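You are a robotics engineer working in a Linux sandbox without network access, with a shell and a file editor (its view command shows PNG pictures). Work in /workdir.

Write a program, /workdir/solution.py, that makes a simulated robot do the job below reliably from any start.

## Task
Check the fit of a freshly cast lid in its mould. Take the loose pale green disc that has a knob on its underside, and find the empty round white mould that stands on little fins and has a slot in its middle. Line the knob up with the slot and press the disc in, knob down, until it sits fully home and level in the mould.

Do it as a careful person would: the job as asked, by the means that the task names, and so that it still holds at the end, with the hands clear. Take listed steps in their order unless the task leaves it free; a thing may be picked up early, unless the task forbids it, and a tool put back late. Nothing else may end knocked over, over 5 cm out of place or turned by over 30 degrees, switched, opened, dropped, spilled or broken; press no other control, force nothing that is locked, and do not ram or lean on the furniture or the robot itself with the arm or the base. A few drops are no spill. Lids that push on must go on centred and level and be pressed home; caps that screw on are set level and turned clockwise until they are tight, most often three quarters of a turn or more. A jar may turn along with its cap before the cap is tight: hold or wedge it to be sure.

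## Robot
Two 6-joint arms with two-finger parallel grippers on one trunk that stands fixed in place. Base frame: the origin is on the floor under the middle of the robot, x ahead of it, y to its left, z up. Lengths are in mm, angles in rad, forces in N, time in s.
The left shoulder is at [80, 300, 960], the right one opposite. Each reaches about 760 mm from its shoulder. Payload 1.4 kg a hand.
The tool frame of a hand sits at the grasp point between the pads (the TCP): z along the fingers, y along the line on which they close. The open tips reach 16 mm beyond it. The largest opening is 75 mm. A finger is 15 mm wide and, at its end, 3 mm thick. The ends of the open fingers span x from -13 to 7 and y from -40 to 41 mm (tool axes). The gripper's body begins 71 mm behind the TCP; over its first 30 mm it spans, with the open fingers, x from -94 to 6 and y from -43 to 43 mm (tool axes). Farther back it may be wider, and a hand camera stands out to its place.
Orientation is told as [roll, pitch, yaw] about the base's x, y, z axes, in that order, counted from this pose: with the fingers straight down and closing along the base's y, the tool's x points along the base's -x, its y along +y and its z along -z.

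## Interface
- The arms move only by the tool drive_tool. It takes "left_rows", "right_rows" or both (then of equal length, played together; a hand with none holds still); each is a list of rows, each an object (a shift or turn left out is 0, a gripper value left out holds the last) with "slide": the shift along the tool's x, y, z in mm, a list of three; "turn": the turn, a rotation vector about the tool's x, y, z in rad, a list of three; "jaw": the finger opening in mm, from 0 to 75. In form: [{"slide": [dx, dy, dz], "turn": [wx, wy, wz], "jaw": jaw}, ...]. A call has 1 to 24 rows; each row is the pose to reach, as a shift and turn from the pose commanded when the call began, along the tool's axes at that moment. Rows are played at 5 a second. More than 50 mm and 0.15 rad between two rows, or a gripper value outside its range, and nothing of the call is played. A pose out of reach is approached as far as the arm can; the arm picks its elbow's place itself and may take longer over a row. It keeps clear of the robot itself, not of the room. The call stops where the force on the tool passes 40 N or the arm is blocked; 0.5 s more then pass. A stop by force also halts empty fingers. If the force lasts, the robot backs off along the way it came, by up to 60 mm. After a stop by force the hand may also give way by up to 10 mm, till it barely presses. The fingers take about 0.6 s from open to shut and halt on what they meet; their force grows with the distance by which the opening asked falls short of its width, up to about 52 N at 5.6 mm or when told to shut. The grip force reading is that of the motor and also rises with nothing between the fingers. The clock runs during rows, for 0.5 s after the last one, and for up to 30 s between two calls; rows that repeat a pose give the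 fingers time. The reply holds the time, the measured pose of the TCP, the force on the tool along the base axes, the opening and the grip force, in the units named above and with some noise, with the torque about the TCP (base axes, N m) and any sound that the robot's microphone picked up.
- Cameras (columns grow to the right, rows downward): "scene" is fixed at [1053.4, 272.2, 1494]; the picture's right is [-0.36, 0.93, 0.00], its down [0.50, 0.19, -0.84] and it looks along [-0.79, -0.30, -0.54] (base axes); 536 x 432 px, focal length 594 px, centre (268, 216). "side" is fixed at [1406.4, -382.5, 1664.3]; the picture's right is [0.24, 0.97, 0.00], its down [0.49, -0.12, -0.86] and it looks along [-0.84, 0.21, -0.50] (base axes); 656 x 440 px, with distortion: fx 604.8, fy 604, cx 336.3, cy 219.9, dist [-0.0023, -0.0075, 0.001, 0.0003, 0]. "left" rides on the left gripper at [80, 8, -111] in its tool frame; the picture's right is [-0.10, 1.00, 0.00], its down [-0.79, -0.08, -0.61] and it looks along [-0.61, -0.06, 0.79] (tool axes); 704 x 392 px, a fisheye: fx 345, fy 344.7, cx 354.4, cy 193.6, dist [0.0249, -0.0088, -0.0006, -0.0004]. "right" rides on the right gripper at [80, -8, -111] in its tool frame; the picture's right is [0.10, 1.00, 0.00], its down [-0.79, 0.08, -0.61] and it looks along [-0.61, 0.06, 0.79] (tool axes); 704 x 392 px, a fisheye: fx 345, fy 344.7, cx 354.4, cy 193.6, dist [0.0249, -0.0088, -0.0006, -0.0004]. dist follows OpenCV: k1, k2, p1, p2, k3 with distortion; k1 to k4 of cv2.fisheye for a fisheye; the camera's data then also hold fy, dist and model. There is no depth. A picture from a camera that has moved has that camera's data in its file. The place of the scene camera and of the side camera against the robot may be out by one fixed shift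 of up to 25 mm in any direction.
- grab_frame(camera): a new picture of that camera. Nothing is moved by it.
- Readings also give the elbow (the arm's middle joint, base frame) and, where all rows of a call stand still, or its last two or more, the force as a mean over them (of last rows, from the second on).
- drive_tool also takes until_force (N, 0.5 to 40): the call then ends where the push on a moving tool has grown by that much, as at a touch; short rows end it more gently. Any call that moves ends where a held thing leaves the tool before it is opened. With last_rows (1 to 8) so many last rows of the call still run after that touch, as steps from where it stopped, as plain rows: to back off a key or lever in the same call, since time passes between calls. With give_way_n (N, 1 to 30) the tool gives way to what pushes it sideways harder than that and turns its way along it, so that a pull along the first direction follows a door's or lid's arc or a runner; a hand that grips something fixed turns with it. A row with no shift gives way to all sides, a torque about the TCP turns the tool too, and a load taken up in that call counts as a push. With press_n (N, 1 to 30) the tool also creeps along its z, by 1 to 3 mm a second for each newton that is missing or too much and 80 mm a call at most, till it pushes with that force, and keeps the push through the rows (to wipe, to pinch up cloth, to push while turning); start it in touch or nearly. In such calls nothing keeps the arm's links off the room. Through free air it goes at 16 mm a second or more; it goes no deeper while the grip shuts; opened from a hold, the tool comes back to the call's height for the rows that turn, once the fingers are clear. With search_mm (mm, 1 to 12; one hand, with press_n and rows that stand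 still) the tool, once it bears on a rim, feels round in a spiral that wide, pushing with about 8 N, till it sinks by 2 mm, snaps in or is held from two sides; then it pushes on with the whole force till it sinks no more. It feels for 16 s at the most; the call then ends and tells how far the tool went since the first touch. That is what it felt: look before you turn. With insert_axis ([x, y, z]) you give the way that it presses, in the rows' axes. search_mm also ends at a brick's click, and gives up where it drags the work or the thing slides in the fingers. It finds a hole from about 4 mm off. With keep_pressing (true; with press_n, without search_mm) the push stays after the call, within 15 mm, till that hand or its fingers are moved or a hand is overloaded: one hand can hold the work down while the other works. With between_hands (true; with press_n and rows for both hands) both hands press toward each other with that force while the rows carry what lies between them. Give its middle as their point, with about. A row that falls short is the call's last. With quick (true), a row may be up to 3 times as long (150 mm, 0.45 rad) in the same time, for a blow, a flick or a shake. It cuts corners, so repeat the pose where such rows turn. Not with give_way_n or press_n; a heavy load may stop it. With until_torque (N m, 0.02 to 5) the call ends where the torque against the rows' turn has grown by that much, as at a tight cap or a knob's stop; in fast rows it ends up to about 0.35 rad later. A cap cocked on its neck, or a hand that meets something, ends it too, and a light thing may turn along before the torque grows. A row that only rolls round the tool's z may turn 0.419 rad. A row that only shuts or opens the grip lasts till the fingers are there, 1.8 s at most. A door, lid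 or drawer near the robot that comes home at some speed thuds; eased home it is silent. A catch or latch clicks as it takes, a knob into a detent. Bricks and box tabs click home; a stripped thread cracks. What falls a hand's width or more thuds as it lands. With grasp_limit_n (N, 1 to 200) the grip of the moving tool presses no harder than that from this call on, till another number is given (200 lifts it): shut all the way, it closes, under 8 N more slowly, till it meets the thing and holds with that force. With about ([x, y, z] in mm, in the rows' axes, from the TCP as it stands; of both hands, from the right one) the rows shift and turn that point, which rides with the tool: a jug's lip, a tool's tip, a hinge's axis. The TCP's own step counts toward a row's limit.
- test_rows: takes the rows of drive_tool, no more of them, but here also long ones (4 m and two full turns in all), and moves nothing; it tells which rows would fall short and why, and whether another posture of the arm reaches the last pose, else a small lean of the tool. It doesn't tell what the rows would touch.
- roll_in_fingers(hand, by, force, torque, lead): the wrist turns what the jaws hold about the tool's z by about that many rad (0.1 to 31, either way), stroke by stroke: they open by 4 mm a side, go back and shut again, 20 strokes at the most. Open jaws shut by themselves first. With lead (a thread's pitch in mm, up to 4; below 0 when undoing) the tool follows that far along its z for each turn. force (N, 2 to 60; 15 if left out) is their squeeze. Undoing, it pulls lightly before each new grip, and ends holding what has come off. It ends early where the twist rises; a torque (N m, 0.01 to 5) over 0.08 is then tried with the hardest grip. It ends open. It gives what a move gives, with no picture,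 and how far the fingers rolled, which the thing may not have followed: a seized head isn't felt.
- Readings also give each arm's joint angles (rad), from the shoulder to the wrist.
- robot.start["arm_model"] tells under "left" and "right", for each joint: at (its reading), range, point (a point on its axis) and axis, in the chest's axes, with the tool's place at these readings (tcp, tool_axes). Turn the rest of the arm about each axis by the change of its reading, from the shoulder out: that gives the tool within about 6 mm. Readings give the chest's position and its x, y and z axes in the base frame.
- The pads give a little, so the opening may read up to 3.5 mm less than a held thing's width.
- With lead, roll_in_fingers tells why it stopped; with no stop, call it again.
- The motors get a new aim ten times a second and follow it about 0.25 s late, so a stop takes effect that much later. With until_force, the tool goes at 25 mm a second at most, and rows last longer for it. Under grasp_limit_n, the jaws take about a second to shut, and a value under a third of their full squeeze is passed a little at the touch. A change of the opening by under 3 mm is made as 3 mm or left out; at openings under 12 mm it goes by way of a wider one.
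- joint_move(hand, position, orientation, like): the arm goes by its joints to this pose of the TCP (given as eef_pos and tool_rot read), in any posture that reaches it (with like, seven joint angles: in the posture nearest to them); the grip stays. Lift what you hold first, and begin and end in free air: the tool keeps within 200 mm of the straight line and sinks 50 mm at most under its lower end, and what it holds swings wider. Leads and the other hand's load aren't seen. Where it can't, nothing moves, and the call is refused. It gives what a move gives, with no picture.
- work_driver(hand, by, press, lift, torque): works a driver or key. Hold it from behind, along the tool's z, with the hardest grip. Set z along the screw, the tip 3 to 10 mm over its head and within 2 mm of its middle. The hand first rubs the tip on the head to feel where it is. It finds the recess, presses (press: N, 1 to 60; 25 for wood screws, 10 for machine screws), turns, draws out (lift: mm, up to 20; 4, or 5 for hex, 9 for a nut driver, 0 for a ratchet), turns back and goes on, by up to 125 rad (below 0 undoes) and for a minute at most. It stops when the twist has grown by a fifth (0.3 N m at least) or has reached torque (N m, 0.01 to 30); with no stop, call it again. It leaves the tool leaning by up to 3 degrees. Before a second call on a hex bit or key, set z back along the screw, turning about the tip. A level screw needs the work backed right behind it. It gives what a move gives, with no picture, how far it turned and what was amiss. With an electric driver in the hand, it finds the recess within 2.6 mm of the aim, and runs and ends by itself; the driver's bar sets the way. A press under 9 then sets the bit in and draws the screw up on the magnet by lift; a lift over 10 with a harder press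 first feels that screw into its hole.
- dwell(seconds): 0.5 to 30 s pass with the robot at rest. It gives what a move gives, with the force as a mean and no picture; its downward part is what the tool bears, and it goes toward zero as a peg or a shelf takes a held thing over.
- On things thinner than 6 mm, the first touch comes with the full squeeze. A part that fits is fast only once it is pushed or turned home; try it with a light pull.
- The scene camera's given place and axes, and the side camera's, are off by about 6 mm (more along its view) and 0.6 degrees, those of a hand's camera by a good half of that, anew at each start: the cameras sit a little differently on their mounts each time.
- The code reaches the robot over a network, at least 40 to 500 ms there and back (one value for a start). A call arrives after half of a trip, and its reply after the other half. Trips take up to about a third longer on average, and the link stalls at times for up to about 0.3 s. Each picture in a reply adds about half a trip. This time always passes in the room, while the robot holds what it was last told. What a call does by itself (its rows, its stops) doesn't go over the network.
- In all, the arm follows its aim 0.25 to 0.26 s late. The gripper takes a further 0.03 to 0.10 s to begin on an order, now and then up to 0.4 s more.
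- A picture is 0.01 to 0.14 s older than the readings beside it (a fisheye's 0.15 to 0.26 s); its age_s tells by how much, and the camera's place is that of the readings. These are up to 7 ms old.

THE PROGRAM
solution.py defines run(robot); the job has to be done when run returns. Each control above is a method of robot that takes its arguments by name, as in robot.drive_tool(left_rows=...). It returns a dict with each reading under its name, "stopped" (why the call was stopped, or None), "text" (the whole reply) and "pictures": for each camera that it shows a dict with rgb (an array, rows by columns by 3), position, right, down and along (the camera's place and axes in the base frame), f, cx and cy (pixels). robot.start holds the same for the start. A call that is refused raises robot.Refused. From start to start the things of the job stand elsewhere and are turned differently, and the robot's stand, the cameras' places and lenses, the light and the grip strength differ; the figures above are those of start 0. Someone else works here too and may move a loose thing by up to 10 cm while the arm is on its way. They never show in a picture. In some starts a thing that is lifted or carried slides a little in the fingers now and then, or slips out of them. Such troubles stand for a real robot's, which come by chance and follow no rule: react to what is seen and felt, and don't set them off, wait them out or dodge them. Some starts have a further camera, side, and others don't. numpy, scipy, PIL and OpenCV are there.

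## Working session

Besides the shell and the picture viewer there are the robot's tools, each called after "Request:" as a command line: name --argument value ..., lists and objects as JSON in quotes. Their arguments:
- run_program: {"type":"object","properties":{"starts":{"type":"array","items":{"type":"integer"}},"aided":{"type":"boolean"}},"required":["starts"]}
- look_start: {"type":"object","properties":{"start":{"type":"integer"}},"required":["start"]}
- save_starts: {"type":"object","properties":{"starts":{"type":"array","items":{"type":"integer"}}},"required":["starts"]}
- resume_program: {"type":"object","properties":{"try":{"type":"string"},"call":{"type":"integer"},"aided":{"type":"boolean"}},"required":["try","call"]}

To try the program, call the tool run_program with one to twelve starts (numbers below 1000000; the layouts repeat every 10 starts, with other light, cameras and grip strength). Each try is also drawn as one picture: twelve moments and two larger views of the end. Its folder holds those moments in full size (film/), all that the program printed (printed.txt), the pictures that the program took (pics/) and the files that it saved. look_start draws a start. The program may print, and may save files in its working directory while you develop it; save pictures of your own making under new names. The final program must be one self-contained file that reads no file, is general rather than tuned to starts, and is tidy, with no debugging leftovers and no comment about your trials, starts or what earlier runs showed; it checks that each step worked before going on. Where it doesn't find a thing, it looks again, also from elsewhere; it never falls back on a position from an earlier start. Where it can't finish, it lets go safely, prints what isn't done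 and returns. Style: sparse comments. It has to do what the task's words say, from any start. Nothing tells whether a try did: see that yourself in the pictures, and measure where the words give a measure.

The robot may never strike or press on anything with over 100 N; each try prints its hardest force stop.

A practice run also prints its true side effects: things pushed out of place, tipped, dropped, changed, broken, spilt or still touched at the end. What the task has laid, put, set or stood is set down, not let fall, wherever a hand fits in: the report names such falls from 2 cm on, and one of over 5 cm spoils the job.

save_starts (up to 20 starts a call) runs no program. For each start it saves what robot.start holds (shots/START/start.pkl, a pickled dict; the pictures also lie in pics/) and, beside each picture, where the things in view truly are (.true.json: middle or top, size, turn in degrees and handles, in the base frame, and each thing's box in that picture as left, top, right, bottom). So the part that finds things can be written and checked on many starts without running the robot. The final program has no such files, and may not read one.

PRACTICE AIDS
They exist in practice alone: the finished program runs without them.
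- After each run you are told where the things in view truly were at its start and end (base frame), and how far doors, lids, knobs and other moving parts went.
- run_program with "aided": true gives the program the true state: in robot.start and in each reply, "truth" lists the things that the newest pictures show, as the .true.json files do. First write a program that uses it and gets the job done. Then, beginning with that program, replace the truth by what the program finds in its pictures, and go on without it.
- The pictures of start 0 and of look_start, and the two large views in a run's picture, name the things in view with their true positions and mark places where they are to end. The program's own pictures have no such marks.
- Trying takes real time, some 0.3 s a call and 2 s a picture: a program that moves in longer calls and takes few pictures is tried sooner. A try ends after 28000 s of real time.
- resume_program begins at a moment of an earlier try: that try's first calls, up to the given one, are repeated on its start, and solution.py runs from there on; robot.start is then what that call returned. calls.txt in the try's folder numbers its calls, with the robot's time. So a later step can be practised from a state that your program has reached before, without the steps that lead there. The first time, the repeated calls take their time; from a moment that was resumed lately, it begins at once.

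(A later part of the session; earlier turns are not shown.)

```bash
cd /workdir && cat src/d_sight.py && cat ev.py && ls -d */ | head -50
```

```text
SPINS = np.arange(60) * math.pi / 60
GRIP = np.array([1.5, 0, 9.5])
KNOB_TIP = -Z * (DISC_T + KNOB_DEEP)
CORE = np.vstack([RING[::4] * 12, RING[::2] * 27]) - Z * DISC_T / 2
# Ways for the disc to rest, as tilt and height of its top's middle above the bench.
UPRIGHT = (0.0, -KNOB_TIP[2])
TIPPED_OVER = (TIPPED, DISC_R * math.sin(TIPPED) + DISC_T * math.cos(TIPPED))
IN_MOULD = [(deg(tilt), MOULD_H + height) for tilt, height in ((0, 0), (4.5, 2), (0, 10), (12, 7))]
ON_MOULD = [(deg(tilt), MOULD_H + height) for tilt, height in ((0, 21.5), (14, 9), (26, 19), (35, 19))]


def resting(x, y, side, tilt, z):
    return pose([x, y, z], rot(tilt * np.cross(Z, heading(side))))


def best_fit(view, model, guesses, reach, prior, keep=4, anchor=None):
    """The best fit within reach pixels of the guesses. Colour tells the disc from its shadow."""
    def likely(T):
        return model is mould_model or pale_green(view, T)

    def slide(T):
        tries = (view.slide(model, T, r) for r in (reach, reach / 3))
        return next((s for s in tries if likely(s[1])), (-1, T))

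    slid = sorted(map(slide, guesses), key=lambda s: -s[0])[:keep]
    starts = [view.slide(model, T, 8)[1] for _, T in slid] + ([] if anchor is None else [anchor])
    return max((view.refine(model, T, prior, guess=anchor) for T in starts), key=lambda fit: fit.mass * likely(fit.T))


def best_turn(view, model, fit, angles, prior):
    fits = [view.refine(model, fit.T @ turn(Z * a), prior, (2, 1.3, 0.9, 0.6)) for a in angles]
    return max(fits + [fit], key=lambda f: f.mass)


def knob_votes(view, T):
    """Evidence for each of SPINS as the knob's direction in the plate's frame T."""
    prior = stiffness(1.5, [0.02, 0.02, 1e-4])
    fits = [view.refine(disc_model, T @ turn(Z * a), prior, (1.2, 0.7)) for a in SPINS]
    return np.array([view.evidence(knob_model, fit.T) for fit in fits])


def peak(votes):
    i = int(votes.argmax())
    left, mid, right = votes.take([i - 1, i, i + 1], mode="wrap")
    return SPINS[i] + SPINS[1] * 0.5 * (left - right) / min(left - 2 * mid + right, -1e-6)


def glaring(view, T):
    """Whether the plate at T is so overexposed that little colour is left to tell."""
    return np.median(view.sample(view.rgb, apply(T, CORE))[:, 1]) >= 250


def pale_green(view, T):
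    green, rgb = (view.sample(image, apply(T, CORE)) for image in (view.green, view.rgb))
    if len(green) > 20 and glaring(view, T):
        return -0.01 < np.median(green) < 0.25 and np.mean((rgb[:, 1] > 240) | (green > 0.03)) > 0.85
    return len(green) > 20 and 0.045 < np.median(green) < 0.25


def fills(view, T, M):
    """Whether the plate at T is one green face that ends inside the rim of the mould at M."""
    view.solids = {in_disc: T}
    rim = view.sample(view.green, apply(M, RING * 42))
    view.solids = {in_mould: M}
    green, light = (view.sample(image, apply(T, np.vstack([CORE, RING * 30]))) for image in (view.green, view.light))
    if min(len(rim), len(green)) < 20 or not pale_green(view, T):
        return False
    contrast = np.percentile(green, 8) - np.percentile(rim, 90)
    even = np.percentile(light, 8) > 0.69 * np.percentile(light, 92)
    return even and contrast > (-0.012 if glaring(view, T) else 0.01)


def dark_slot(view, T):
    slot = view.sample(view.light, apply(T, segment([-11, 0, -RECESS_D], [11, 0, -RECESS_D], 12)[0]))
    floor = view.sample(view.light, apply(T, RING * 22 - Z * RECESS_D))
    return len(slot) > 5 and len(floor) > 30 and np.median(slot) < 0.87 * np.percentile(floor, 20)


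class Scene:
    """Where the mould and the disc are."""

    def __init__(self, robot):
        self.robot, self.estimate, self.random = robot, Estimate(), np.random.default_rng(0)
        self.arms = [Arm(robot, side, self.estimate) for side in ("left", "right")]
        self.upright, self.votes, self.held = True, np.zeros(len(SPINS)), None

    def bench(self):
        return self.estimate.x[Estimate.BENCH]

    def mould(self, x=None):
        x = self.estimate.x if x is None else x
        px, py, yaw = x[Estimate.MOULD]
        return pose([px, py, x[Estimate.BENCH] + MOULD_H], rot(Z * yaw))

    def plate(self, x=None):
        x = self.estimate.x if x is None else x
        return raised(resting(*x[Estimate.DISC]), x[Estimate.BENCH])

    def disc(self):
        return self.plate() @ turn(Z * peak(self.votes))

    def knob_known(self):
        return self.votes.max() - np.roll(self.votes, -self.votes.argmax())[5:-4].max() > 5

    def to_mould(self, p):
        return norm(p[:2] - self.mould()[:2, 3])

    def within_reach(self, p):
        return p[0] > 280 and min(arm.distance(p) for arm in self.arms) < 775

    def fixed_views(self):
        names = [name for name in ("scene", "side") if name in self.robot.start["pictures"]]
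        return [View(self.robot.grab_frame(camera=name)["pictures"][name]) for name in names]

    def guess_mould(self, M, spread):
        self.estimate.reset(Estimate.MOULD, [*M[:2, 3], math.atan2(M[1, 0], M[0, 0])], [spread, spread, spread / 150])

    def guess_disc(self, D, spread):
        """On the bare bench the disc can only stand upright or lie tipped; at the mould it can rest in many ways."""
        free = self.to_mould(D[:3, 3]) < 85
        self.upright = slope(D) < TIPPED / 2 and not free
        rest = (slope(D), D[2, 3] - self.bench()) if free else UPRIGHT if self.upright else TIPPED_OVER
        spreads = [spread, spread, 0.2, 0.06 * free, 0.4 * spread * free]
        self.estimate.reset(Estimate.DISC, [*D[:2, 3], low_side(D), *rest], spreads)
        self.votes = np.zeros(len(SPINS))

    def search_mould(self, view, camera):
        """Scores and poses of what fits the mould around a dark slot."""
        around = cv2.morphologyEx(view.light, cv2.MORPH_CLOSE, np.ones((15, 15)))
        view.solids, found = {}, []
        for p in view.patches((view.light < 0.85 * around) & (around > 0.7), camera, self.bench() + MOULD_H, 8, 45):
            if self.within_reach(p):
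                guesses = [inv(camera) @ pose(p, rot(Z * a)) for a in SPINS[::6]]
                fit = best_fit(view, mould_model, guesses, 10, stiffness(8, [0.03, 0.03, 0.2]), 2)
                if fit.score > 0.4 and dark_slot(view, fit.T):
                    found.append((fit.score, camera @ fit.T))
        return found

    def search_disc(self, view, camera, near, radius):
        """Scores and poses of what fits the disc at the pale green patches and isn't set in another mould."""
        view.solids, found = {in_mould: inv(camera) @ self.mould()}, []
        eye, prior = camera[:3, 3], stiffness(8, 0.02 + 0.05 * view.fisheye)

        def under(p, height):
            return eye + (p - eye) * (self.bench() + height - eye[2]) / (p[2] - eye[2])

        def guesses(p, rest, sides, lower=0):
            tilt, height = rest
            x, y, _ = under(p, height - lower)
            return [inv(camera) @ resting(x, y, side, tilt, self.bench() + height) @ turn(Z * (side + math.pi / 2))
                    for side in np.arange(sides if tilt else 1) * 2 * math.pi / sides]

        def fits_at_mould(p):
            clean = view.without_mould(view.solids[in_mould])
            return [best_fit(clean, disc_model if rest[0] else plate_model,
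                             guesses(p, rest, 24) + guesses(p, rest, 24, 10), 24, stiffness(6, 0.04), 6)
                    for rest in [UPRIGHT, TIPPED_OVER] + ON_MOULD]

        def fits_on_bench(p):
            # In glare the patch is only the near rim.
            upright = [T for far in (0, 15, 30) for T in guesses(p + far * unit((p - eye) * [1, 1, 0]), UPRIGHT, 1)]
            level, tipped = (best_fit(view, plate_model, tries, 14 + 16 * view.fisheye, prior)
                             for tries in (upright, guesses(p, TIPPED_OVER, 12)))
            if view.refine(surround_model, level.T, stiffness(1.5, 0.02), (2, 1.3, 0.9, 0.6)).score > 0.48:
                return []
            return [max(level, tipped, key=lambda fit: fit.score * fit.seen * pale_green(view, fit.T))]

        green = (view.green > np.where(view.rgb[..., 1] > 245, 0.02, 0.04)) & (view.green < 0.25) & (view.light > 0.35)
        for p in view.patches(green, camera, self.bench() + UPRIGHT[1], 30, 130):
            way = norm(p[:2] - near[:2])
            if not self.within_reach(p) or way > radius:
                continue
            at_mould = min(self.to_mould(p), self.to_mould(under(p, MOULD_H + 15))) < 80
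            for fit in fits_at_mould(p) if at_mould else fits_on_bench(p):
                D = camera @ fit.T
                note('patch', p, 'score', fit.score, 'tilt', math.degrees(slope(D)), 'z', D[2, 3], pale_green(view, fit.T), T=fit.T, model='plate_model')
                if fit.score > (0.28 if at_mould else 0.38) and pale_green(view, fit.T):
                    found.append((fit.score * (1 + fit.seen) / 2 - 0.1 * slope(D) - way / 4000, D))
        return found

    def best_in_all(self, views, near):
        """At the mould one picture can mislead; the disc's pose that fits all of them best."""
        found = [D for view, camera in views for _, D in self.search_disc(view, camera, near, 120)]
        views = [(view.without_mould(inv(camera) @ self.mould()), inv(camera)) for view, camera in views]

        def support(D):
            fits = [view.refine(plate_model, C @ D, stiffness(2, 0.03), (5, 3, 2, 1.3, 0.9, 0.6)) for view, C in views]
            return sum(fit.score * fit.seen * pale_green(view, fit.T) for fit, (view, _) in zip(fits, views))

        best = max(found, key=support, default=None)
        note('support', None if best is None else (support(best), best[:3, 3], math.degrees(slope(best))), truths())
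        return best if best is not None and support(best) > 0.25 * len(views) else None

    def track(self, arm, view, where, model, least=0.35):
        """Look for a thing where it is expected and learn from what is seen. Returns its fit, or None."""
        def seen(x):
            return inv(arm.camera(x)) @ where(x)

        G, spread = self.estimate.predict(seen)
        if G[2, 3] < 30:
            return None
        spread = spread + inv(stiffness(0.5, 0.007))
        pixels = math.sqrt(np.trace(spread[:3, :3])) * view.f[0] / norm(G[:3, 3])
        samples = self.random.multivariate_normal(np.zeros(6), spread, int(min(60, 2 * pixels)))
        guesses = [G] + [G @ twist(s) for s in samples]
        fit = best_fit(view, model, guesses, 10 + 2.5 * pixels, inv(4 * spread), 4 if pixels > 6 else 1, G)
        if model is mould_model:
            steps = min(15, 1 + int(math.sqrt(spread[5, 5]) / deg(1.2)))
            angles = deg(3 if steps < 15 else 6) * np.arange(-steps, steps + 1)
            fit = best_turn(view, model, fit, angles, stiffness(5, 0.04))
        spin = 0.006 if model is mould_model else 10
        noise = inv(fit.info + stiffness(100, 1)) + inv(stiffness(0.15, [0.006, 0.006, spin]))
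        miss = diff(G, fit.T)
        odd = miss @ inv(spread + noise) @ miss
        note(model.__name__, 'score', fit.score, 'seen', fit.seen, 'px', pixels, 'odd', odd, miss * [1, 1, 1, 57, 57, 57], T=fit.T, model=model.__name__)
        if fit.score < least + 0.07 * (pixels > 8) or fit.seen < 0.3 or odd > 40:
            return None
        if model is plate_model and not pale_green(view, fit.T):
            note('not green')
            return None
        self.estimate.update(seen, fit.T, noise)
        return fit

    def see_mould(self, arm, view):
        view.solids = {}
        if self.held is not None:
            view.solids = {in_disc: inv(arm.mount) @ self.held}
        elif self.to_mould(self.plate()[:3, 3]) < 75:
            view.solids = {in_disc: inv(arm.camera()) @ self.disc()}
            return self.track(arm, view, self.mould, mould_model, 0.23)
        return self.track(arm, view, self.mould, mould_model)

    def see_disc(self, arm, view):
        view.solids = {in_mould: inv(arm.camera()) @ self.mould()}
        if self.to_mould(self.plate()[:3, 3]) < 50:
            view = view.without_mould(view.solids[in_mould])
        fit = self.track(arm, view, self.plate, plate_model, 0.35 if self.upright else 0.3)
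        if fit:
            G = inv(arm.camera()) @ self.plate()
            self.votes += knob_votes(view, fit.T @ turn(-Z * diff(G, fit.T)[5]))
            note('spin', math.degrees(math.atan2(*self.disc()[1::-1, 0])) % 180, self.votes.max(), self.knob_known())
        return fit

    def see_held(self, arm, view):
        """Fit the disc between the fingers. It may have slid on the pads, but a fit that stays put is preferred."""
        view.solids = {in_mould: inv(arm.camera()) @ self.mould()}
        G = inv(arm.mount) @ self.held

        def slid(T, x, z, roll, pitch):
            return inv(arm.mount) @ pose(GRIP) @ twist([x, 0, z, roll, pitch, 0]) @ pose(-GRIP) @ arm.mount @ T

        def best(fits):
            return max(fits, key=lambda f: f.score * f.seen - 0.05 * min(1, norm(diff(G, f.T)[:3]) / 5))

        def polish(T):
            return view.refine(held_model, T, stiffness(2, [0.04, 0.04, 0.015]), (1.4, 0.9, 0.6, 0.6))

        fit = polish(G)
        for spread, tries in ((1, 14), (2.2, 40)):
            starts = [slid(G, *s) for s in self.random.normal(size=(tries, 4)) * [2.5, 2.5, 0.02, 0.06] * spread]
            prior = stiffness(4 * spread, np.array([0.08, 0.08, 0.04]) * spread)
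            found = best(view.refine(held_model, T, prior, (4, 2.5, 1.5, 0.9), G) for T in starts)
            for T in (found.T, fit.T):
                starts = [slid(T, -0.6 * far, 0.8 * far, 0, pitch) for far in (-2, 2) for pitch in (-0.02, 0.02)]
                fit = best([fit, *map(polish, starts)])
            note('held', spread, fit.score, fit.seen, diff(G, fit.T) * [1, 1, 1, 57, 57, 57], T=fit.T, model='disc_model')
            if fit.score > 0.6:
                break
        if fit.score < 0.38:
            return None
        self.held = arm.mount @ fit.T
        return fit

    def see_seated(self, arm, view):
        """The pose, in the mould's frame, of a disc that lies in it; None if none is seen there."""
        self.guess_disc(raised(self.mould(), 2), 2)
        mould = self.see_mould(arm, view)
        if not mould:
            return None
        view.solids, prior = {in_mould: mould.T}, stiffness([1.2, 1.2, 3], 0.08)
        guesses = [mould.T @ resting(0, 0, side, tilt, height - MOULD_H)
                   for tilt, height in IN_MOULD for side in (2 * SPINS[::6] if tilt else [0])]
        for fit in sorted([view.refine(plate_model, T, prior) for T in guesses], key=lambda f: -f.mass):
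            D = inv(mould.T) @ fit.T
            # Distance is the least sure part of the fit; the recess fixes it.
            ray = unit(D[:3, 3] - inv(mould.T)[:3, 3])
            D[:3, 3] -= ray * np.clip(D[:2, 3] @ ray[:2] / (ray[:2] @ ray[:2]), -4, 4)
            least = 0.25 if D[2, 3] < 3.5 and slope(D) < deg(6.5) else 0.48
            if fit.score > least and slope(D) < deg(14) and fills(view, fit.T, mould.T):
                note('seated', fit.score, fit.seen, D[:3, 3], math.degrees(slope(D)), math.degrees(low_side(self.mould() @ D)), T=fit.T, model='plate_model')
                self.guess_disc(self.mould() @ D, 2)
                return D
        return None


import sys,glob,pickle,numpy as np,re
for d in sorted(glob.glob(f'runs/{sys.argv[1]}*')):
    L,N=pickle.load(open(d+'/log.pkl','rb'))
    out=[];prev=None
    for i,(n,k,r) in enumerate(L):
        jaw=[r.get(s+'_gripper_width') for s in('left','right')]
        if jaw[0] is not None: held=any(63<j<72 for j in jaw)
        for t in r.get('truth') or []:
            if t['name']=='knobbed disc casting':
                c=np.array(t['centre'])
                if prev is not None and not held and not pheld and (np.linalg.norm(c-prev)>12 or abs(t['tilt']-pt)>8): out.append('%d:MOVED%d/t%d'%(i,np.linalg.norm(c-prev),t['tilt']))
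                prev,pheld,pt=c,held,t['tilt']
    tags=[]
    for i,s,_ in N:
        w=s.split()[0]
        if w in('stood','released','righted','raked','drawn','returned','rubbed'): tags.append('%d:%s'%(i,w[:4])+('(%s)'%re.search(r'(\d+)\.0\] \S+ (\d+)',s).expand(r'\1,\2') if w in('released','stood') and 'TRUTH' in s else ''))
        if w=='SETBACK': tags.append('%d:SB[%s]'%(i,s[8:].split('TRUTH')[0].strip()[-32:]))
    rel=sum(s.startswith('REL') for _,s,_ in N); slid=sum(s.startswith('held 1') or s.startswith('held 2.5') for _,s,_ in N)
    print(d[5:],len(L),'rel',rel,'slid',slid,'side' if 'side' in L[0][2]['pictures'] else '-',' '.join(sorted(out+tags,key=lambda s:int(s.split(':')[0]))))
pics/
runs/
shots/
src/
src_old/
start0/
v/
```

```bash
cd /workdir && ls tries 2>/dev/null | tail -30; cat src/dev.py; cat final.py; cat mk.sh mkx.sh; cat src/x8.py src/x5.py
```

```text
import pickle, time
np.set_printoptions(precision=2, suppress=True, linewidth=200)
NOTES = []
def note(*a, **k):
    NOTES.append((len(Recorder.log), ' '.join(x if isinstance(x, str) else ('%.2f' % x if isinstance(x, float) else str(x)) for x in a), k))
class Recorder:
    log = []
    def __init__(s, robot):
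        s.robot, s.start, s.Refused = robot, robot.start, robot.Refused
        s.log.append(('start', {}, robot.start))
    def __getattr__(s, name):
        def call(**kw):
            r = getattr(s.robot, name)(**kw); s.log.append((name, kw, r)); return r
        return call
def truth(name='knobbed disc casting'):
    for _, _, r in Recorder.log[::-1]:
        for t in r.get('truth') or []:
            if t['name'] == name: return t
def truths():
    t, m = truth(), truth('mould knob small')
    return 'TRUTH %s %s %s | %s %s' % (t['centre'], (t['yaw'] + 90) % 180, t['tilt'], m['top'], (m['yaw'] + 90) % 180) if t and m else ''
_run = run
def run(robot):
    try: _run(Recorder(robot))
    finally:
        pickle.dump((Recorder.log, NOTES), open('log.pkl', 'wb'))
        open('notes.txt', 'w').write('\n'.join('%d %s' % n[:2] for n in NOTES) + '\n')
import re
s=''.join(open('src/'+f).read() for f in ('a_geom.py','b_vision.py','c_world.py','d_sight.py','e_job.py'))
s=re.sub(r'(?m)^ *note\(.*\n','',s).rstrip()+'\n'
compile(s,'s','exec')
open('solution.py','w').write(s)
cat src/a_geom.py src/b_vision.py src/c_world.py src/d_sight.py src/$1 src/dev.py > solution.py
python - "$1" <<'P'
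import sys
s=''.join(open('src/'+f).read() for f in ('a_geom.py','b_vision.py','c_world.py','d_sight.py','e_job.py',sys.argv[1],'dev.py'))
open('solution.py','w').write(s)
P
_run2 = run
def run(robot):
    robot.start.setdefault('pictures', {}).update(scene=None, side=None)
    _run2(robot)
_insert = Job.insert
def insert(self, arm):
    if getattr(self, 'dropped', False): return _insert(self, arm)
    self.dropped = True
    rng = np.random.default_rng(int(np.asarray(self.robot.start['pictures']['scene']['rgb']).sum()))
    flip = max((0, math.pi), key=lambda a: self.insert_margin(arm, inv(self.held), a))
    T = raised(self.mould() @ turn(Z * flip), 35) @ inv(self.held)
    r = rng.choice([8, 12, 20, 28, 36])
    a = low_side(T) + math.pi + rng.uniform(-1.2, 1.2)
    self.travel(arm, pose(heading(a) * r) @ T)
    self.watch(arm)
    arm.fingers(OPEN); arm.fingers(OPEN); arm.fingers(SQUEEZE); arm.view()
    note('X dropped', r, truths())
    raise Setback('staged drop')
Job.insert = insert
```

```bash
cd /workdir && ls runs | tail -30; grep -E "REL|SETBACK|released" runs/026_start7514/notes.txt | cut -c1-150
```

```text
023_start204
023_start205
023_start206
023_start207
023_start208
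023_start209
024_start10847
024_start11958
024_start12069
024_start13175
024_start14289
024_start3170
024_start4281
024_start5392
024_start6403
024_start7514
024_start8625
024_start9736
025_start7514
026_start7514
027_start300
027_start301
027_start302
027_start303
027_start304
027_start305
027_start306
027_start307
027_start308
027_start309
35 SETBACK the left arm was stopped: stopped in row 5 (left hand): the held thing left the tool; the commanded pose is now the measured one TRUTH [548
53 SETBACK the disc has moved TRUTH [550.0, 50.0, 913.0] 38.0 34 | [593.0, 141.0, 930.0] 0.0
101 REL tip [-38.32  24.12   4.15] [-0.1  -1.27 -0.21] TRUTH [553.0, 166.0, 952.0] 179.0 1 | [593.0, 141.0, 930.0] 0.0
103 REL tip [-1.28  1.4   3.44] [ 0.44  0.93 -2.15] TRUTH [591.0, 143.0, 951.0] 179.0 1 | [593.0, 141.0, 930.0] 0.0
105 REL tip [-0.15  2.23 -3.22] [0.58 0.41 2.67] TRUTH [591.0, 144.0, 945.0] 1.0 1 | [593.0, 141.0, 930.0] 0.0
107 REL tip [-1.84  0.03 -0.28] [-0.14  0.47 -0.7 ] TRUTH [590.0, 142.0, 948.0] 179.0 1 | [593.0, 141.0, 930.0] 0.0
109 REL tip [-0.78  1.05 -0.95] [0.1  0.24 0.22] TRUTH [591.0, 143.0, 947.0] 179.0 1 | [593.0, 141.0, 930.0] 0.0
111 REL tip [-0.49  0.19 -2.97] [-0.01  0.42  0.25] TRUTH [590.0, 142.0, 945.0] 179.0 1 | [593.0, 141.0, 930.0] 0.0
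113 REL tip [-2.65  0.55 -4.88] [-0.35  1.   -2.22] TRUTH [590.0, 142.0, 942.0] 179.0 1 | [593.0, 141.0, 930.0] 0.0
115 REL tip [-3.39  0.76 -4.69] [-0.26  1.12 -2.76] TRUTH [589.0, 142.0, 943.0] 179.0 1 | [593.0, 141.0, 930.0] 0.0
117 REL tip [ 0.67  1.13 -5.66] [0.76 0.75 1.2 ] TRUTH [592.0, 143.0, 943.0] 2.0 1 | [593.0, 141.0, 930.0] 0.0
119 REL tip [-2.11  1.76 -3.31] [0.44 0.56 1.95] TRUTH [590.0, 143.0, 945.0] 2.0 1 | [593.0, 141.0, 930.0] 0.0
121 REL tip [-3.74  2.39  0.28] [0.43 0.4  1.89] TRUTH [589.0, 144.0, 948.0] 2.0 1 | [593.0, 141.0, 930.0] 0.0
123 REL tip [-3.06 -0.66 -3.01] [0.02 0.58 1.61] TRUTH [588.0, 141.0, 946.0] 1.0 1 | [593.0, 141.0, 930.0] 0.0
125 REL tip [-2.14  1.22 -1.36] [ 0.26 -0.03  1.77] TRUTH [590.0, 143.0, 947.0] 1.0 0 | [593.0, 141.0, 930.0] 0.0
127 REL tip [-0.5  -1.   -0.31] [-0.53 -0.31  0.24] TRUTH [592.0, 141.0, 948.0] 1.0 0 | [593.0, 141.0, 930.0] 0.0
129 REL tip [-0.92  1.4  -0.55] [ 0.29 -0.24  0.64] TRUTH [592.0, 143.0, 947.0] 1.0 0 | [593.0, 141.0, 930.0] 0.0
131 REL tip [-0.94  0.56 -3.37] [ 0.17 -0.3   1.05] TRUTH [591.0, 142.0, 945.0] 1.0 0 | [593.0, 141.0, 930.0] 0.0
133 REL tip [-4.2   1.31 -3.66] [0.04 0.13 0.27] TRUTH [588.0, 143.0, 944.0] 1.0 0 | [593.0, 141.0, 930.0] 0.0
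135 REL tip [-4.39  1.18 -4.99] [-0.13  0.25  0.09] TRUTH [588.0, 143.0, 942.0] 1.0 1 | [593.0, 141.0, 929.0] 0.0
137 REL tip [-7.53  2.19 -2.55] [ 0.03  0.24 -0.07] TRUTH [585.0, 144.0, 945.0] 1.0 1 | [593.0, 141.0, 930.0] 0.0
139 REL tip [-1.62  1.22 -2.8 ] [ 0.2   0.47 -0.01] TRUTH [591.0, 142.0, 945.0] 1.0 1 | [593.0, 141.0, 930.0] 0.0
141 REL tip [-1.05  0.67 -4.7 ] [ 0.01  0.38 -0.89] TRUTH [592.0, 142.0, 943.0] 1.0 1 | [593.0, 141.0, 930.0] 0.0
143 REL tip [-2.22  1.2  -0.93] [0.16 0.05 0.54] TRUTH [589.0, 143.0, 945.0] 1.0 1 | [593.0, 141.0, 930.0] 0.0
145 REL tip [-1.05  1.02 -2.73] [ 0.18 -0.12  1.31] TRUTH [591.0, 142.0, 945.0] 1.0 0 | [593.0, 141.0, 930.0] 0.0
147 REL tip [-1.97  1.02 -4.73] [-0.02  0.1  -0.66] TRUTH [591.0, 142.0, 943.0] 1.0 0 | [593.0, 141.0, 930.0] 0.0
149 REL tip [-3.57  1.02 -0.34] [-0.23 -0.17 -1.34] TRUTH [589.0, 143.0, 948.0] 1.0 0 | [593.0, 141.0, 930.0] 0.0
151 REL tip [-0.58  2.19 -0.73] [ 0.12 -1.03 -0.86] TRUTH [592.0, 144.0, 947.0] 1.0 1 | [593.0, 141.0, 930.0] 0.0
153 REL tip [-1.45 -0.26 -3.08] [-0.6  -0.67 -1.51] TRUTH [591.0, 142.0, 945.0] 1.0 1 | [593.0, 141.0, 930.0] 0.0
155 REL tip [-1.99  1.38 -4.82] [-0.17 -0.49 -1.51] TRUTH [591.0, 143.0, 943.0] 1.0 1 | [593.0, 141.0, 930.0] 0.0
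157 REL tip [-1.89  1.3  -4.78] [-0.16 -0.58 -1.67] TRUTH [591.0, 143.0, 942.0] 1.0 1 | [593.0, 141.0, 929.0] 0.0
159 REL tip [-3.08  1.86 -4.66] [-0.16 -0.48 -1.33] TRUTH [589.0, 143.0, 943.0] 1.0 1 | [593.0, 141.0, 930.0] 0.0
161 REL tip [0.5  2.56 2.13] [ 0.08 -0.29  0.82] TRUTH [593.0, 144.0, 950.0] 3.0 0 | [593.0, 141.0, 930.0] 0.0
163 REL tip [-1.36  0.72  1.44] [-0.26  0.03  1.67] TRUTH [592.0, 142.0, 949.0] 2.0 0 | [593.0, 141.0, 930.0] 0.0
165 REL tip [-0.91 -0.64 -1.41] [-0.58  0.17  1.28] TRUTH [592.0, 141.0, 947.0] 2.0 0 | [593.0, 141.0, 930.0] 0.0
167 REL tip [ -4.01  -0.55 -14.68] [-0.52  1.77  1.23] TRUTH [589.0, 141.0, 933.0] 2.0 2 | [593.0, 141.0, 930.0] 0.0
169 REL tip [ -3.78   0.05 -17.55] [-0.32  1.99  1.19] TRUTH [590.0, 141.0, 930.0] 2.0 2 | [593.0, 141.0, 930.0] 0.0
171 REL tip [ -2.14  -0.22 -17.6 ] [-0.3   1.61  1.21] TRUTH [591.0, 141.0, 930.0] 2.0 2 | [593.0, 141.0, 930.0] 0.0
173 REL tip [ -1.84   0.03 -18.54] [-0.25  1.49  1.17] TRUTH [592.0, 141.0, 929.0] 2.0 1 | [593.0, 141.0, 930.0] 0.0
175 REL tip [ -2.04   0.05 -19.8 ] [-0.33  1.54  1.16] TRUTH [591.0, 141.0, 928.0] 2.0 2 | [593.0, 141.0, 930.0] 0.0
177 REL tip [ -2.     0.05 -20.52] [-0.32  1.59  1.16] TRUTH [591.0, 141.0, 927.0] 2.0 2 | [593.0, 141.0, 930.0] 0.0
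179 REL tip [ -1.74   0.02 -21.72] [0.15 1.59 1.17] TRUTH [591.0, 141.0, 926.0] 2.0 2 | [593.0, 141.0, 930.0] 0.0
181 REL tip [ -0.23  -0.09 -22.01] [-0.61  1.19  1.26] TRUTH [593.0, 141.0, 926.0] 2.0 1 | [593.0, 141.0, 930.0] 0.0
183 released TRUTH [593.0, 141.0, 922.0] 2.0 0 | [593.0, 141.0, 930.0] 0.0
```

```bash
cd /workdir && grep -E "^[0-9]+ (INSPECT|seated|rubbed|pressed|SETBACK|released|X dropped|option|stood)" runs/027_start303/notes.txt | cut -c1-190
```

```text
56 option left 52.24 here 15.00 direct 13.24 stand 23.24 [245.  54.]
56 option right 44.62 here 9.13 direct 7.31 stand 21.48 [300.  58.]
66 option left 55.03 here 15.00 direct 13.03 stand 24.50 [250.  54.]
84 X dropped 95.48 TRUTH [584.0, -17.0, 913.0] 73.0 0 | [632.0, 59.0, 930.0] 94.0
84 SETBACK staged drop TRUTH [584.0, -17.0, 913.0] 73.0 0 | [632.0, 59.0, 930.0] 94.0
97 option left 45.71 here 9.13 direct 11.40 stand 21.47 [275.  58.]
97 option right 45.39 here 9.13 direct 8.08 stand 21.47 [300.  58.]
107 option left 48.93 here 9.13 direct 11.62 stand 22.74 [270.  58.]
177 SETBACK the knob didn't find the slot TRUTH [630.0, 61.0, 947.0] 106.0 0 | [631.0, 60.0, 930.0] 98.0
187 stood TRUTH [555.0, 175.0, 913.0] 53.0 0 | [631.0, 60.0, 930.0] 98.0
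195 option left 55.81 here 15.00 direct 13.81 stand 24.50 [240.  50.]
195 option right 25.45 here 9.13 direct -110.30 stand 22.74 [ 0. 58.]
210 SETBACK the left arm was stopped: stopped in row 11 (left hand): the held thing left the tool; the commanded pose is now the measured one TRUTH [633.0, 66.0, 938.0] 98.0 18 | [631.0, 60.
220 INSPECT TRUTH [633.0, 66.0, 938.0] 98.0 18 | [631.0, 60.0, 930.0] 98.0
236 option left -100000.00 here -241.45 direct -141.14 stand -10000.00 [ 0. -6.]
236 option right -100000.00 here -373.43 direct -171.51 stand -10000.00 [ 0. -6.]
242 seated 0.75 0.85 [ 0.81 -0.47  2.87] 4.62 -89.20
242 INSPECT TRUTH [631.0, 62.0, 925.0] 98.0 5 | [631.0, 60.0, 930.0] 98.0
244 seated 0.64 0.90 [ 0.5  -0.37  3.15] 4.38 -79.84
246 rubbed [ -6.7  -18.37  -0.99] [-4.1, 3.2, 1.9] TRUTH [631.0, 62.0, 925.0] 98.0 5 | [631.0, 60.0, 930.0] 98.0
247 pressed [ -3.32 -18.33   0.14] TRUTH [631.0, 62.0, 925.0] 98.0 5 | [631.0, 60.0, 930.0] 98.0
250 seated 0.72 0.87 [ 0.91 -0.52  3.21] 5.03 -94.74
250 INSPECT TRUTH [631.0, 62.0, 925.0] 98.0 5 | [631.0, 60.0, 930.0] 98.0
252 seated 0.63 0.89 [ 0.53 -0.39  3.03] 4.49 -79.71
254 rubbed [ -6.07 -19.62  -1.73] [-3.1, 1.8, 1.7] TRUTH [631.0, 62.0, 925.0] 98.0 5 | [631.0, 60.0, 930.0] 98.0
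255 pressed [ -2.98 -20.87  -0.23] TRUTH [631.0, 62.0, 925.0] 98.0 5 | [631.0, 60.0, 930.0] 98.0
258 seated 0.76 0.85 [ 0.95 -0.53  3.  ] 4.69 -92.20
258 INSPECT TRUTH [631.0, 62.0, 925.0] 98.0 5 | [631.0, 60.0, 930.0] 98.0
260 seated 0.64 0.89 [ 0.41 -0.3   3.06] 4.31 -79.39
262 rubbed [ -8.05 -19.08  -1.01] [-4.2, 1.9, 2.2] TRUTH [631.0, 62.0, 925.0] 98.0 5 | [631.0, 60.0, 930.0] 98.0
263 pressed [ -7.82 -18.49   0.65] TRUTH [631.0, 62.0, 925.0] 98.0 5 | [631.0, 60.0, 930.0] 98.0
266 seated 0.73 0.84 [ 0.87 -0.5   2.83] 4.64 -91.55
266 INSPECT TRUTH [631.0, 62.0, 925.0] 98.0 5 | [631.0, 60.0, 930.0] 98.0
268 seated 0.66 0.89 [ 0.66 -0.48  2.96] 4.64 -80.89
270 rubbed [ -3.36 -20.94  -1.64] [2.8, -0.3, 3.5] TRUTH [631.0, 62.0, 925.0] 98.0 5 | [631.0, 60.0, 930.0] 98.0
271 pressed [ -0.5  -21.17   0.29] TRUTH [631.0, 62.0, 925.0] 98.0 5 | [631.0, 60.0, 930.0] 98.0
274 seated 0.72 0.86 [ 0.92 -0.52  3.07] 4.92 -94.08
274 INSPECT TRUTH [631.0, 62.0, 925.0] 98.0 5 | [631.0, 60.0, 930.0] 98.0
276 seated 0.63 0.89 [ 0.53 -0.39  2.97] 4.66 -81.51
278 rubbed [ -6.56 -19.57  -1.13] [-4.0, 0.9, 2.5] TRUTH [631.0, 62.0, 925.0] 98.0 5 | [631.0, 60.0, 930.0] 98.0
279 pressed [ -2.17 -21.54   0.35] TRUTH [631.0, 62.0, 925.0] 98.0 5 | [631.0, 60.0, 930.0] 98.0
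282 seated 0.74 0.86 [ 0.92 -0.51  3.26] 5.06 -96.93
282 INSPECT TRUTH [631.0, 62.0, 925.0] 98.0 5 | [631.0, 60.0, 930.0] 98.0
284 seated 0.67 0.88 [ 0.66 -0.49  2.97] 4.63 -81.61
286 rubbed [ -6.25 -20.41  -1.73] [-5.6, 2.6, 0.2] TRUTH [631.0, 62.0, 925.0] 98.0 5 | [631.0, 60.0, 930.0] 98.0
287 pressed [ -4.92 -21.36  -0.5 ] TRUTH [631.0, 62.0, 925.0] 98.0 5 | [631.0, 60.0, 930.0] 98.0
290 seated 0.74 0.87 [ 0.86 -0.5   2.86] 4.77 -89.39
290 INSPECT TRUTH [631.0, 62.0, 925.0] 98.0 5 | [631.0, 60.0, 930.0] 98.0
292 seated 0.65 0.89 [ 0.48 -0.36  3.01] 4.53 -80.05
294 rubbed [ -5.73 -19.6   -1.51] [-3.4, 0.9, 3.3] TRUTH [631.0, 62.0, 925.0] 98.0 5 | [631.0, 60.0, 930.0] 98.0
295 pressed [ -3.09 -20.36   5.79] TRUTH [631.0, 62.0, 925.0] 98.0 5 | [631.0, 60.0, 930.0] 98.0
298 seated 0.72 0.87 [ 0.87 -0.48  3.18] 5.22 -97.36
298 INSPECT TRUTH [631.0, 62.0, 925.0] 98.0 5 | [631.0, 60.0, 930.0] 98.0
300 seated 0.65 0.89 [ 0.47 -0.35  3.07] 4.34 -79.47
302 rubbed [ -7.44 -19.6   -1.34] [-0.5, -0.2, 2.5] TRUTH [631.0, 62.0, 925.0] 98.0 5 | [631.0, 60.0, 930.0] 98.0
303 pressed [ -6.55 -19.82  -0.71] TRUTH [631.0, 62.0, 925.0] 98.0 5 | [631.0, 60.0, 930.0] 98.0
304 SETBACK the disc doesn't go fully home TRUTH [631.0, 62.0, 925.0] 98.0 5 | [631.0, 60.0, 930.0] 98.0
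306 seated 0.74 0.87 [ 0.89 -0.5   3.25] 4.91 -98.41
306 INSPECT TRUTH [631.0, 62.0, 925.0] 98.0 5 | [631.0, 60.0, 930.0] 98.0
308 seated 0.67 0.89 [ 0.44 -0.32  3.06] 4.32 -81.99
310 rubbed [ -7.82 -19.46  -1.7 ] [0.4, 0.3, 3.8] TRUTH [631.0, 62.0, 925.0] 98.0 5 | [631.0, 60.0, 930.0] 98.0
311 pressed [ -3.13 -20.97  -0.63] TRUTH [631.0, 62.0, 925.0] 98.0 5 | [631.0, 60.0, 930.0] 98.0
314 seated 0.71 0.87 [ 0.87 -0.49  3.18] 4.99 -96.08
314 INSPECT TRUTH [631.0, 62.0, 925.0] 98.0 5 | [631.0, 60.0, 930.0] 98.0
316 seated 0.67 0.89 [ 0.58 -0.42  3.  ] 4.61 -81.81
318 rubbed [ -7.65 -18.16  -1.2 ] [-2.7, -0.6, 1.8] TRUTH [631.0, 62.0, 925.0] 98.0 5 | [631.0, 60.0, 930.0] 98.0
319 pressed [ -6.91 -19.5    0.62] TRUTH [631.0, 62.0, 925.0] 98.0 5 | [631.0, 60.0, 930.0] 98.0
322 seated 0.76 0.86 [ 0.97 -0.53  3.24] 5.09 -98.05
322 INSPECT TRUTH [631.0, 62.0, 925.0] 98.0 5 | [631.0, 60.0, 930.0] 98.0
324 seated 0.65 0.89 [ 0.51 -0.37  2.93] 4.70 -80.21
326 rubbed [ -7.08 -20.2   -2.06] [-3.4, 1.9, 2.0] TRUTH [631.0, 62.0, 925.0] 98.0 5 | [631.0, 60.0, 930.0] 98.0
327 pressed [ -4.88 -20.75  -0.71] TRUTH [631.0, 62.0, 925.0] 98.0 5 | [631.0, 60.0, 930.0] 98.0
330 seated 0.76 0.87 [ 0.91 -0.51  3.28] 5.17 -96.68
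330 INSPECT TRUTH [631.0, 62.0, 925.0] 98.0 5 | [631.0, 60.0, 930.0] 98.0
332 seated 0.65 0.90 [ 0.42 -0.31  3.05] 4.52 -80.26
334 rubbed [ -4.91 -20.22  -1.69] [0.3, 0.3, 3.5] TRUTH [630.0, 61.0, 924.0] 98.0 4 | [631.0, 60.0, 930.0] 98.0
335 pressed [ -3.21 -20.63   0.19] TRUTH [630.0, 61.0, 924.0] 98.0 4 | [631.0, 60.0, 930.0] 98.0
338 seated 0.69 0.88 [ 0.57 -0.32  3.15] 4.25 -84.14
338 INSPECT TRUTH [630.0, 61.0, 924.0] 98.0 4 | [631.0, 60.0, 930.0] 98.0
340 seated 0.68 0.90 [ 0.47 -0.34  3.18] 4.41 -80.33
342 rubbed [ -4.99 -18.52  -0.8 ] [-2.9, 2.0, 2.6] TRUTH [630.0, 61.0, 924.0] 98.0 4 | [631.0, 60.0, 930.0] 98.0
343 pressed [ -1.64 -19.43   0.39] TRUTH [630.0, 61.0, 924.0] 98.0 4 | [631.0, 60.0, 930.0] 98.0
346 seated 0.67 0.90 [ 0.34 -0.2   2.73] 4.07 -70.51
346 INSPECT TRUTH [630.0, 61.0, 924.0] 98.0 4 | [631.0, 60.0, 930.0] 98.0
348 seated 0.65 0.90 [ 0.48 -0.33  3.1 ] 4.49 -77.92
350 rubbed [ -3.28 -16.58  -0.49] [-5.3, 1.6, 1.4] TRUTH [630.0, 61.0, 924.0] 98.0 4 | [631.0, 60.0, 930.0] 98.0
351 pressed [  0.58 -18.26   0.33] TRUTH [630.0, 61.0, 924.0] 98.0 4 | [631.0, 60.0, 930.0] 98.0
354 seated 0.69 0.90 [ 0.43 -0.24  3.09] 4.37 -81.47
354 INSPECT TRUTH [630.0, 61.0, 924.0] 98.0 4 | [631.0, 60.0, 930.0] 98.0
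356 seated 0.69 0.90 [ 0.46 -0.34  2.98] 4.42 -76.54
358 rubbed [ -4.24 -20.06  -0.42] [-5.6, 3.3, 2.5] TRUTH [630.0, 61.0, 924.0] 98.0 4 | [631.0, 60.0, 930.0] 98.0
359 pressed [ -2.38 -18.74   0.46] TRUTH [630.0, 61.0, 924.0] 98.0 4 | [631.0, 60.0, 930.0] 98.0
362 seated 0.68 0.89 [ 0.45 -0.26  2.72] 4.23 -73.94
362 INSPECT TRUTH [630.0, 61.0, 924.0] 98.0 4 | [631.0, 60.0, 930.0] 98.0
364 seated 0.68 0.90 [ 0.44 -0.31  3.1 ] 4.41 -77.05
366 rubbed [ -5.07 -16.19  -2.7 ] [-1.8, 0.6, 2.8] TRUTH [631.0, 61.0, 922.0] 98.0 0 | [631.0, 60.0, 930.0] 98.0
367 pressed [ -0.9  -16.49  -1.62] TRUTH [631.0, 61.0, 922.0] 98.0 0 | [631.0, 60.0, 930.0] 98.0
368 SETBACK the disc doesn't go fully home TRUTH [631.0, 61.0, 922.0] 98.0 0 | [631.0, 60.0, 930.0] 98.0
370 seated 0.88 0.66 [-0.02  0.01  0.28] 0.07 -5.97
370 INSPECT TRUTH [631.0, 61.0, 922.0] 98.0 0 | [631.0, 60.0, 930.0] 98.0
377 seated 0.86 0.66 [ 0.   -0.    0.24] 0.29 -16.59
377 INSPECT TRUTH [667.0, 48.0, 922.0] 97.0 0 | [668.0, 47.0, 930.0] 98.0
```

```bash
cd /workdir && awk '$1>=107 && $1<=178' runs/027_start303/notes.txt | grep -E "^[0-9]+ (REL|moved|SETBACK)" | cut -c1-150 | head -90
```

```text
109 moved left 22 [ 1. -2. -3.  1.  4.  4.] jaw 74.90
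111 moved left 6 [-1.  1. -1.  0.  1.  3.] jaw 74.90
113 moved left 4 [ 1.  2.  7. -2. -4. -3.] jaw 74.90
115 moved left 1 [-1. -0. -0. -0.  1. -0.] jaw 74.90
118 moved left 2 [  0. -10.  -0.  -7.   0.  -0.] jaw 68.00
120 moved left 14 [-1.  5. -6. -1.  5.  4.] jaw 68.00
121 REL tip [-7.53 45.62  9.73] [ 0.38 -0.34  0.52] TRUTH [588.0, 49.0, 957.0] 105.0 1 | [632.0, 59.0, 930.0] 94.0
122 moved left 8 [-2.  1. -0. -9.  5.  1.] jaw 68.00
123 REL tip [2.01 2.17 6.98] [ 0.72  0.06 -0.12] TRUTH [630.0, 61.0, 955.0] 104.0 1 | [632.0, 59.0, 930.0] 94.0
124 moved left 2 [ -2.  -6.   8. -12.   2.  -0.] jaw 68.00
125 REL tip [ 1.32  0.61 -1.02] [1.1  0.11 0.51] TRUTH [632.0, 61.0, 947.0] 104.0 1 | [632.0, 59.0, 930.0] 94.0
126 moved left 1 [ -2.   3. -16.  14.   4.   2.] jaw 68.00
127 REL tip [-0.92  0.12 -3.24] [1.03 0.51 0.47] TRUTH [633.0, 59.0, 944.0] 104.0 1 | [632.0, 59.0, 930.0] 94.0
128 moved left 3 [ 0.  8.  4. -2. -0.  0.] jaw 68.00
129 REL tip [-0.75  0.13 -5.45] [1.22 0.33 0.53] TRUTH [633.0, 59.0, 942.0] 104.0 1 | [632.0, 59.0, 930.0] 94.0
130 moved left 3 [  1.  -2. -18.  10.   0.   1.] jaw 68.00
131 REL tip [-0.4   0.47 -4.33] [0.59 0.49 0.87] TRUTH [632.0, 59.0, 943.0] 104.0 1 | [632.0, 59.0, 930.0] 94.0
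132 moved left 2 [ -1.   0. -12.   2.  -1.  -4.] jaw 68.00
133 REL tip [ 1.09  1.56 -2.68] [ 0.54 -0.11  0.11] TRUTH [631.0, 61.0, 945.0] 103.0 1 | [632.0, 59.0, 930.0] 94.0
134 moved left 1 [  0.   1. -11.   5.   0.   0.] jaw 68.00
135 REL tip [ 0.58  0.71 -3.79] [ 0.03 -0.17  0.17] TRUTH [631.0, 60.0, 944.0] 103.0 1 | [632.0, 59.0, 930.0] 94.0
136 moved left 2 [ -0. -10.  11. -18.  -0.  -0.] jaw 68.00
137 REL tip [ 1.55  2.36 -3.23] [ 1.1  -0.27  0.15] TRUTH [630.0, 61.0, 944.0] 103.0 1 | [632.0, 59.0, 930.0] 94.0
138 moved left 1 [ -1.  -0.  11. -15.   2.   1.] jaw 68.00
139 REL tip [0.68 0.96 0.41] [ 0.86 -0.13  0.12] TRUTH [631.0, 60.0, 948.0] 103.0 1 | [632.0, 59.0, 930.0] 94.0
140 moved left 1 [  1.  -2.   7. -13.  -0.  -1.] jaw 68.00
141 REL tip [0.78 1.2  1.08] [ 1.81 -0.07 -0.01] TRUTH [631.0, 60.0, 949.0] 103.0 1 | [632.0, 59.0, 930.0] 94.0
142 moved left 1 [ 0.  0.  6. -5.  0.  0.] jaw 68.00
143 REL tip [-0.07 -0.05  3.66] [ 1.44  0.18 -0.76] TRUTH [633.0, 60.0, 952.0] 103.0 0 | [632.0, 59.0, 930.0] 94.0
144 moved left 6 [ 1. 11. -3.  5. -1.  1.] jaw 68.00
145 REL tip [ 0.04  0.01 -6.08] [ 0.9  -0.38 -0.33] TRUTH [633.0, 60.0, 941.0] 103.0 1 | [632.0, 59.0, 930.0] 95.0
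146 moved left 3 [ 1. -6. -3. -0. -1.  0.] jaw 68.00
147 REL tip [ 0.21  0.47 -2.04] [ 1.13 -0.28 -0.53] TRUTH [632.0, 60.0, 946.0] 103.0 1 | [632.0, 60.0, 930.0] 96.0
148 moved left 2 [-1. -7. -2.  0.  0. -3.] jaw 68.00
149 REL tip [-0.08  0.19 -3.07] [ 0.34 -0.05 -0.58] TRUTH [632.0, 60.0, 944.0] 104.0 0 | [632.0, 60.0, 930.0] 96.0
150 moved left 1 [ 0.  0.  0.  1. -2.  0.] jaw 68.00
151 REL tip [ 0.13  0.44 -2.86] [ 0.37 -0.11 -0.68] TRUTH [632.0, 60.0, 945.0] 104.0 0 | [632.0, 60.0, 930.0] 96.0
152 moved left 1 [-0. -0.  5. -6.  2.  2.] jaw 68.00
153 REL tip [-0.02  1.1  -2.57] [ 0.62 -0.2  -0.99] TRUTH [631.0, 60.0, 945.0] 103.0 1 | [632.0, 60.0, 930.0] 96.0
154 moved left 4 [ 0. 13. -8. 10.  0.  5.] jaw 68.00
155 REL tip [-0.25  0.24 -6.18] [ 0.42 -0.43 -1.25] TRUTH [632.0, 59.0, 941.0] 103.0 1 | [632.0, 60.0, 930.0] 96.0
156 moved left 3 [  1.   2. -13.   9.   0.   2.] jaw 68.00
157 REL tip [-0.17 -0.02 -0.15] [-0.14 -0.11 -1.38] TRUTH [632.0, 60.0, 947.0] 103.0 0 | [632.0, 60.0, 930.0] 96.0
158 moved left 2 [ 4.  4. -2. -0. -2.  1.] jaw 68.00
159 REL tip [-0.89  1.06  3.12] [-0.05 -0.11 -1.1 ] TRUTH [630.0, 59.0, 951.0] 104.0 0 | [632.0, 60.0, 930.0] 96.0
160 moved left 1 [-3.  0. -2.  2.  2.  0.] jaw 68.00
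161 REL tip [-0.06 -0.83  4.48] [-0.42 -0.65 -0.86] TRUTH [632.0, 60.0, 952.0] 105.0 1 | [632.0, 60.0, 930.0] 96.0
162 moved left 6 [ 0. 11. -2. -2.  0.  3.] jaw 68.00
163 REL tip [ 0.65  0.04 -6.23] [ 0.22 -0.82 -1.4 ] TRUTH [631.0, 60.0, 941.0] 105.0 1 | [631.0, 60.0, 930.0] 97.0
164 moved left 3 [  0.   2. -16.  11.   0.   2.] jaw 68.00
165 REL tip [ 0.6   0.03 -0.83] [-0.11 -0.46 -1.63] TRUTH [631.0, 60.0, 947.0] 105.0 1 | [631.0, 60.0, 930.0] 98.0
166 moved left 2 [ -0.   8. -12.   4.   0.   2.] jaw 68.00
167 REL tip [2.24 0.19 2.77] [ 0.01 -0.55 -0.07] TRUTH [631.0, 62.0, 950.0] 106.0 0 | [631.0, 60.0, 930.0] 98.0
168 moved left 1 [-1. -1.  7. -9. -5. -0.] jaw 68.00
169 REL tip [1.15 0.4  3.43] [ 0.31 -0.19 -0.49] TRUTH [631.0, 61.0, 951.0] 106.0 0 | [631.0, 60.0, 930.0] 98.0
170 moved left 1 [ -2.   0. -13.   9.   4.   2.] jaw 68.00
171 REL tip [-0.34  0.74  0.25] [ 0.58  0.21 -0.93] TRUTH [630.0, 59.0, 948.0] 106.0 0 | [631.0, 60.0, 930.0] 98.0
172 moved left 1 [ 1.  1. -4.  2. -3.  0.] jaw 68.00
173 REL tip [0.62 0.01 0.41] [ 0.25 -0.02 -0.48] TRUTH [631.0, 60.0, 948.0] 106.0 0 | [631.0, 60.0, 930.0] 98.0
174 moved left 5 [-1.  8.  5. -4. -1.  0.] jaw 68.00
175 REL tip [ 0.61  0.09 -5.8 ] [ 0.71 -0.29 -1.11] TRUTH [631.0, 60.0, 942.0] 106.0 1 | [631.0, 60.0, 930.0] 98.0
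176 moved left 3 [ -1.   4. -15.   6.   0.   2.] jaw 68.00
177 REL tip [ 1.26  0.71 -0.25] [ 0.34 -0.12 -0.82] TRUTH [630.0, 61.0, 947.0] 106.0 0 | [631.0, 60.0, 930.0] 98.0
177 SETBACK the knob didn't find the slot TRUTH [630.0, 61.0, 947.0] 106.0 0 | [631.0, 60.0, 930.0] 98.0
178 moved left 2 [ -1.  -0. -13.   6.   0.   2.] jaw 68.00
```

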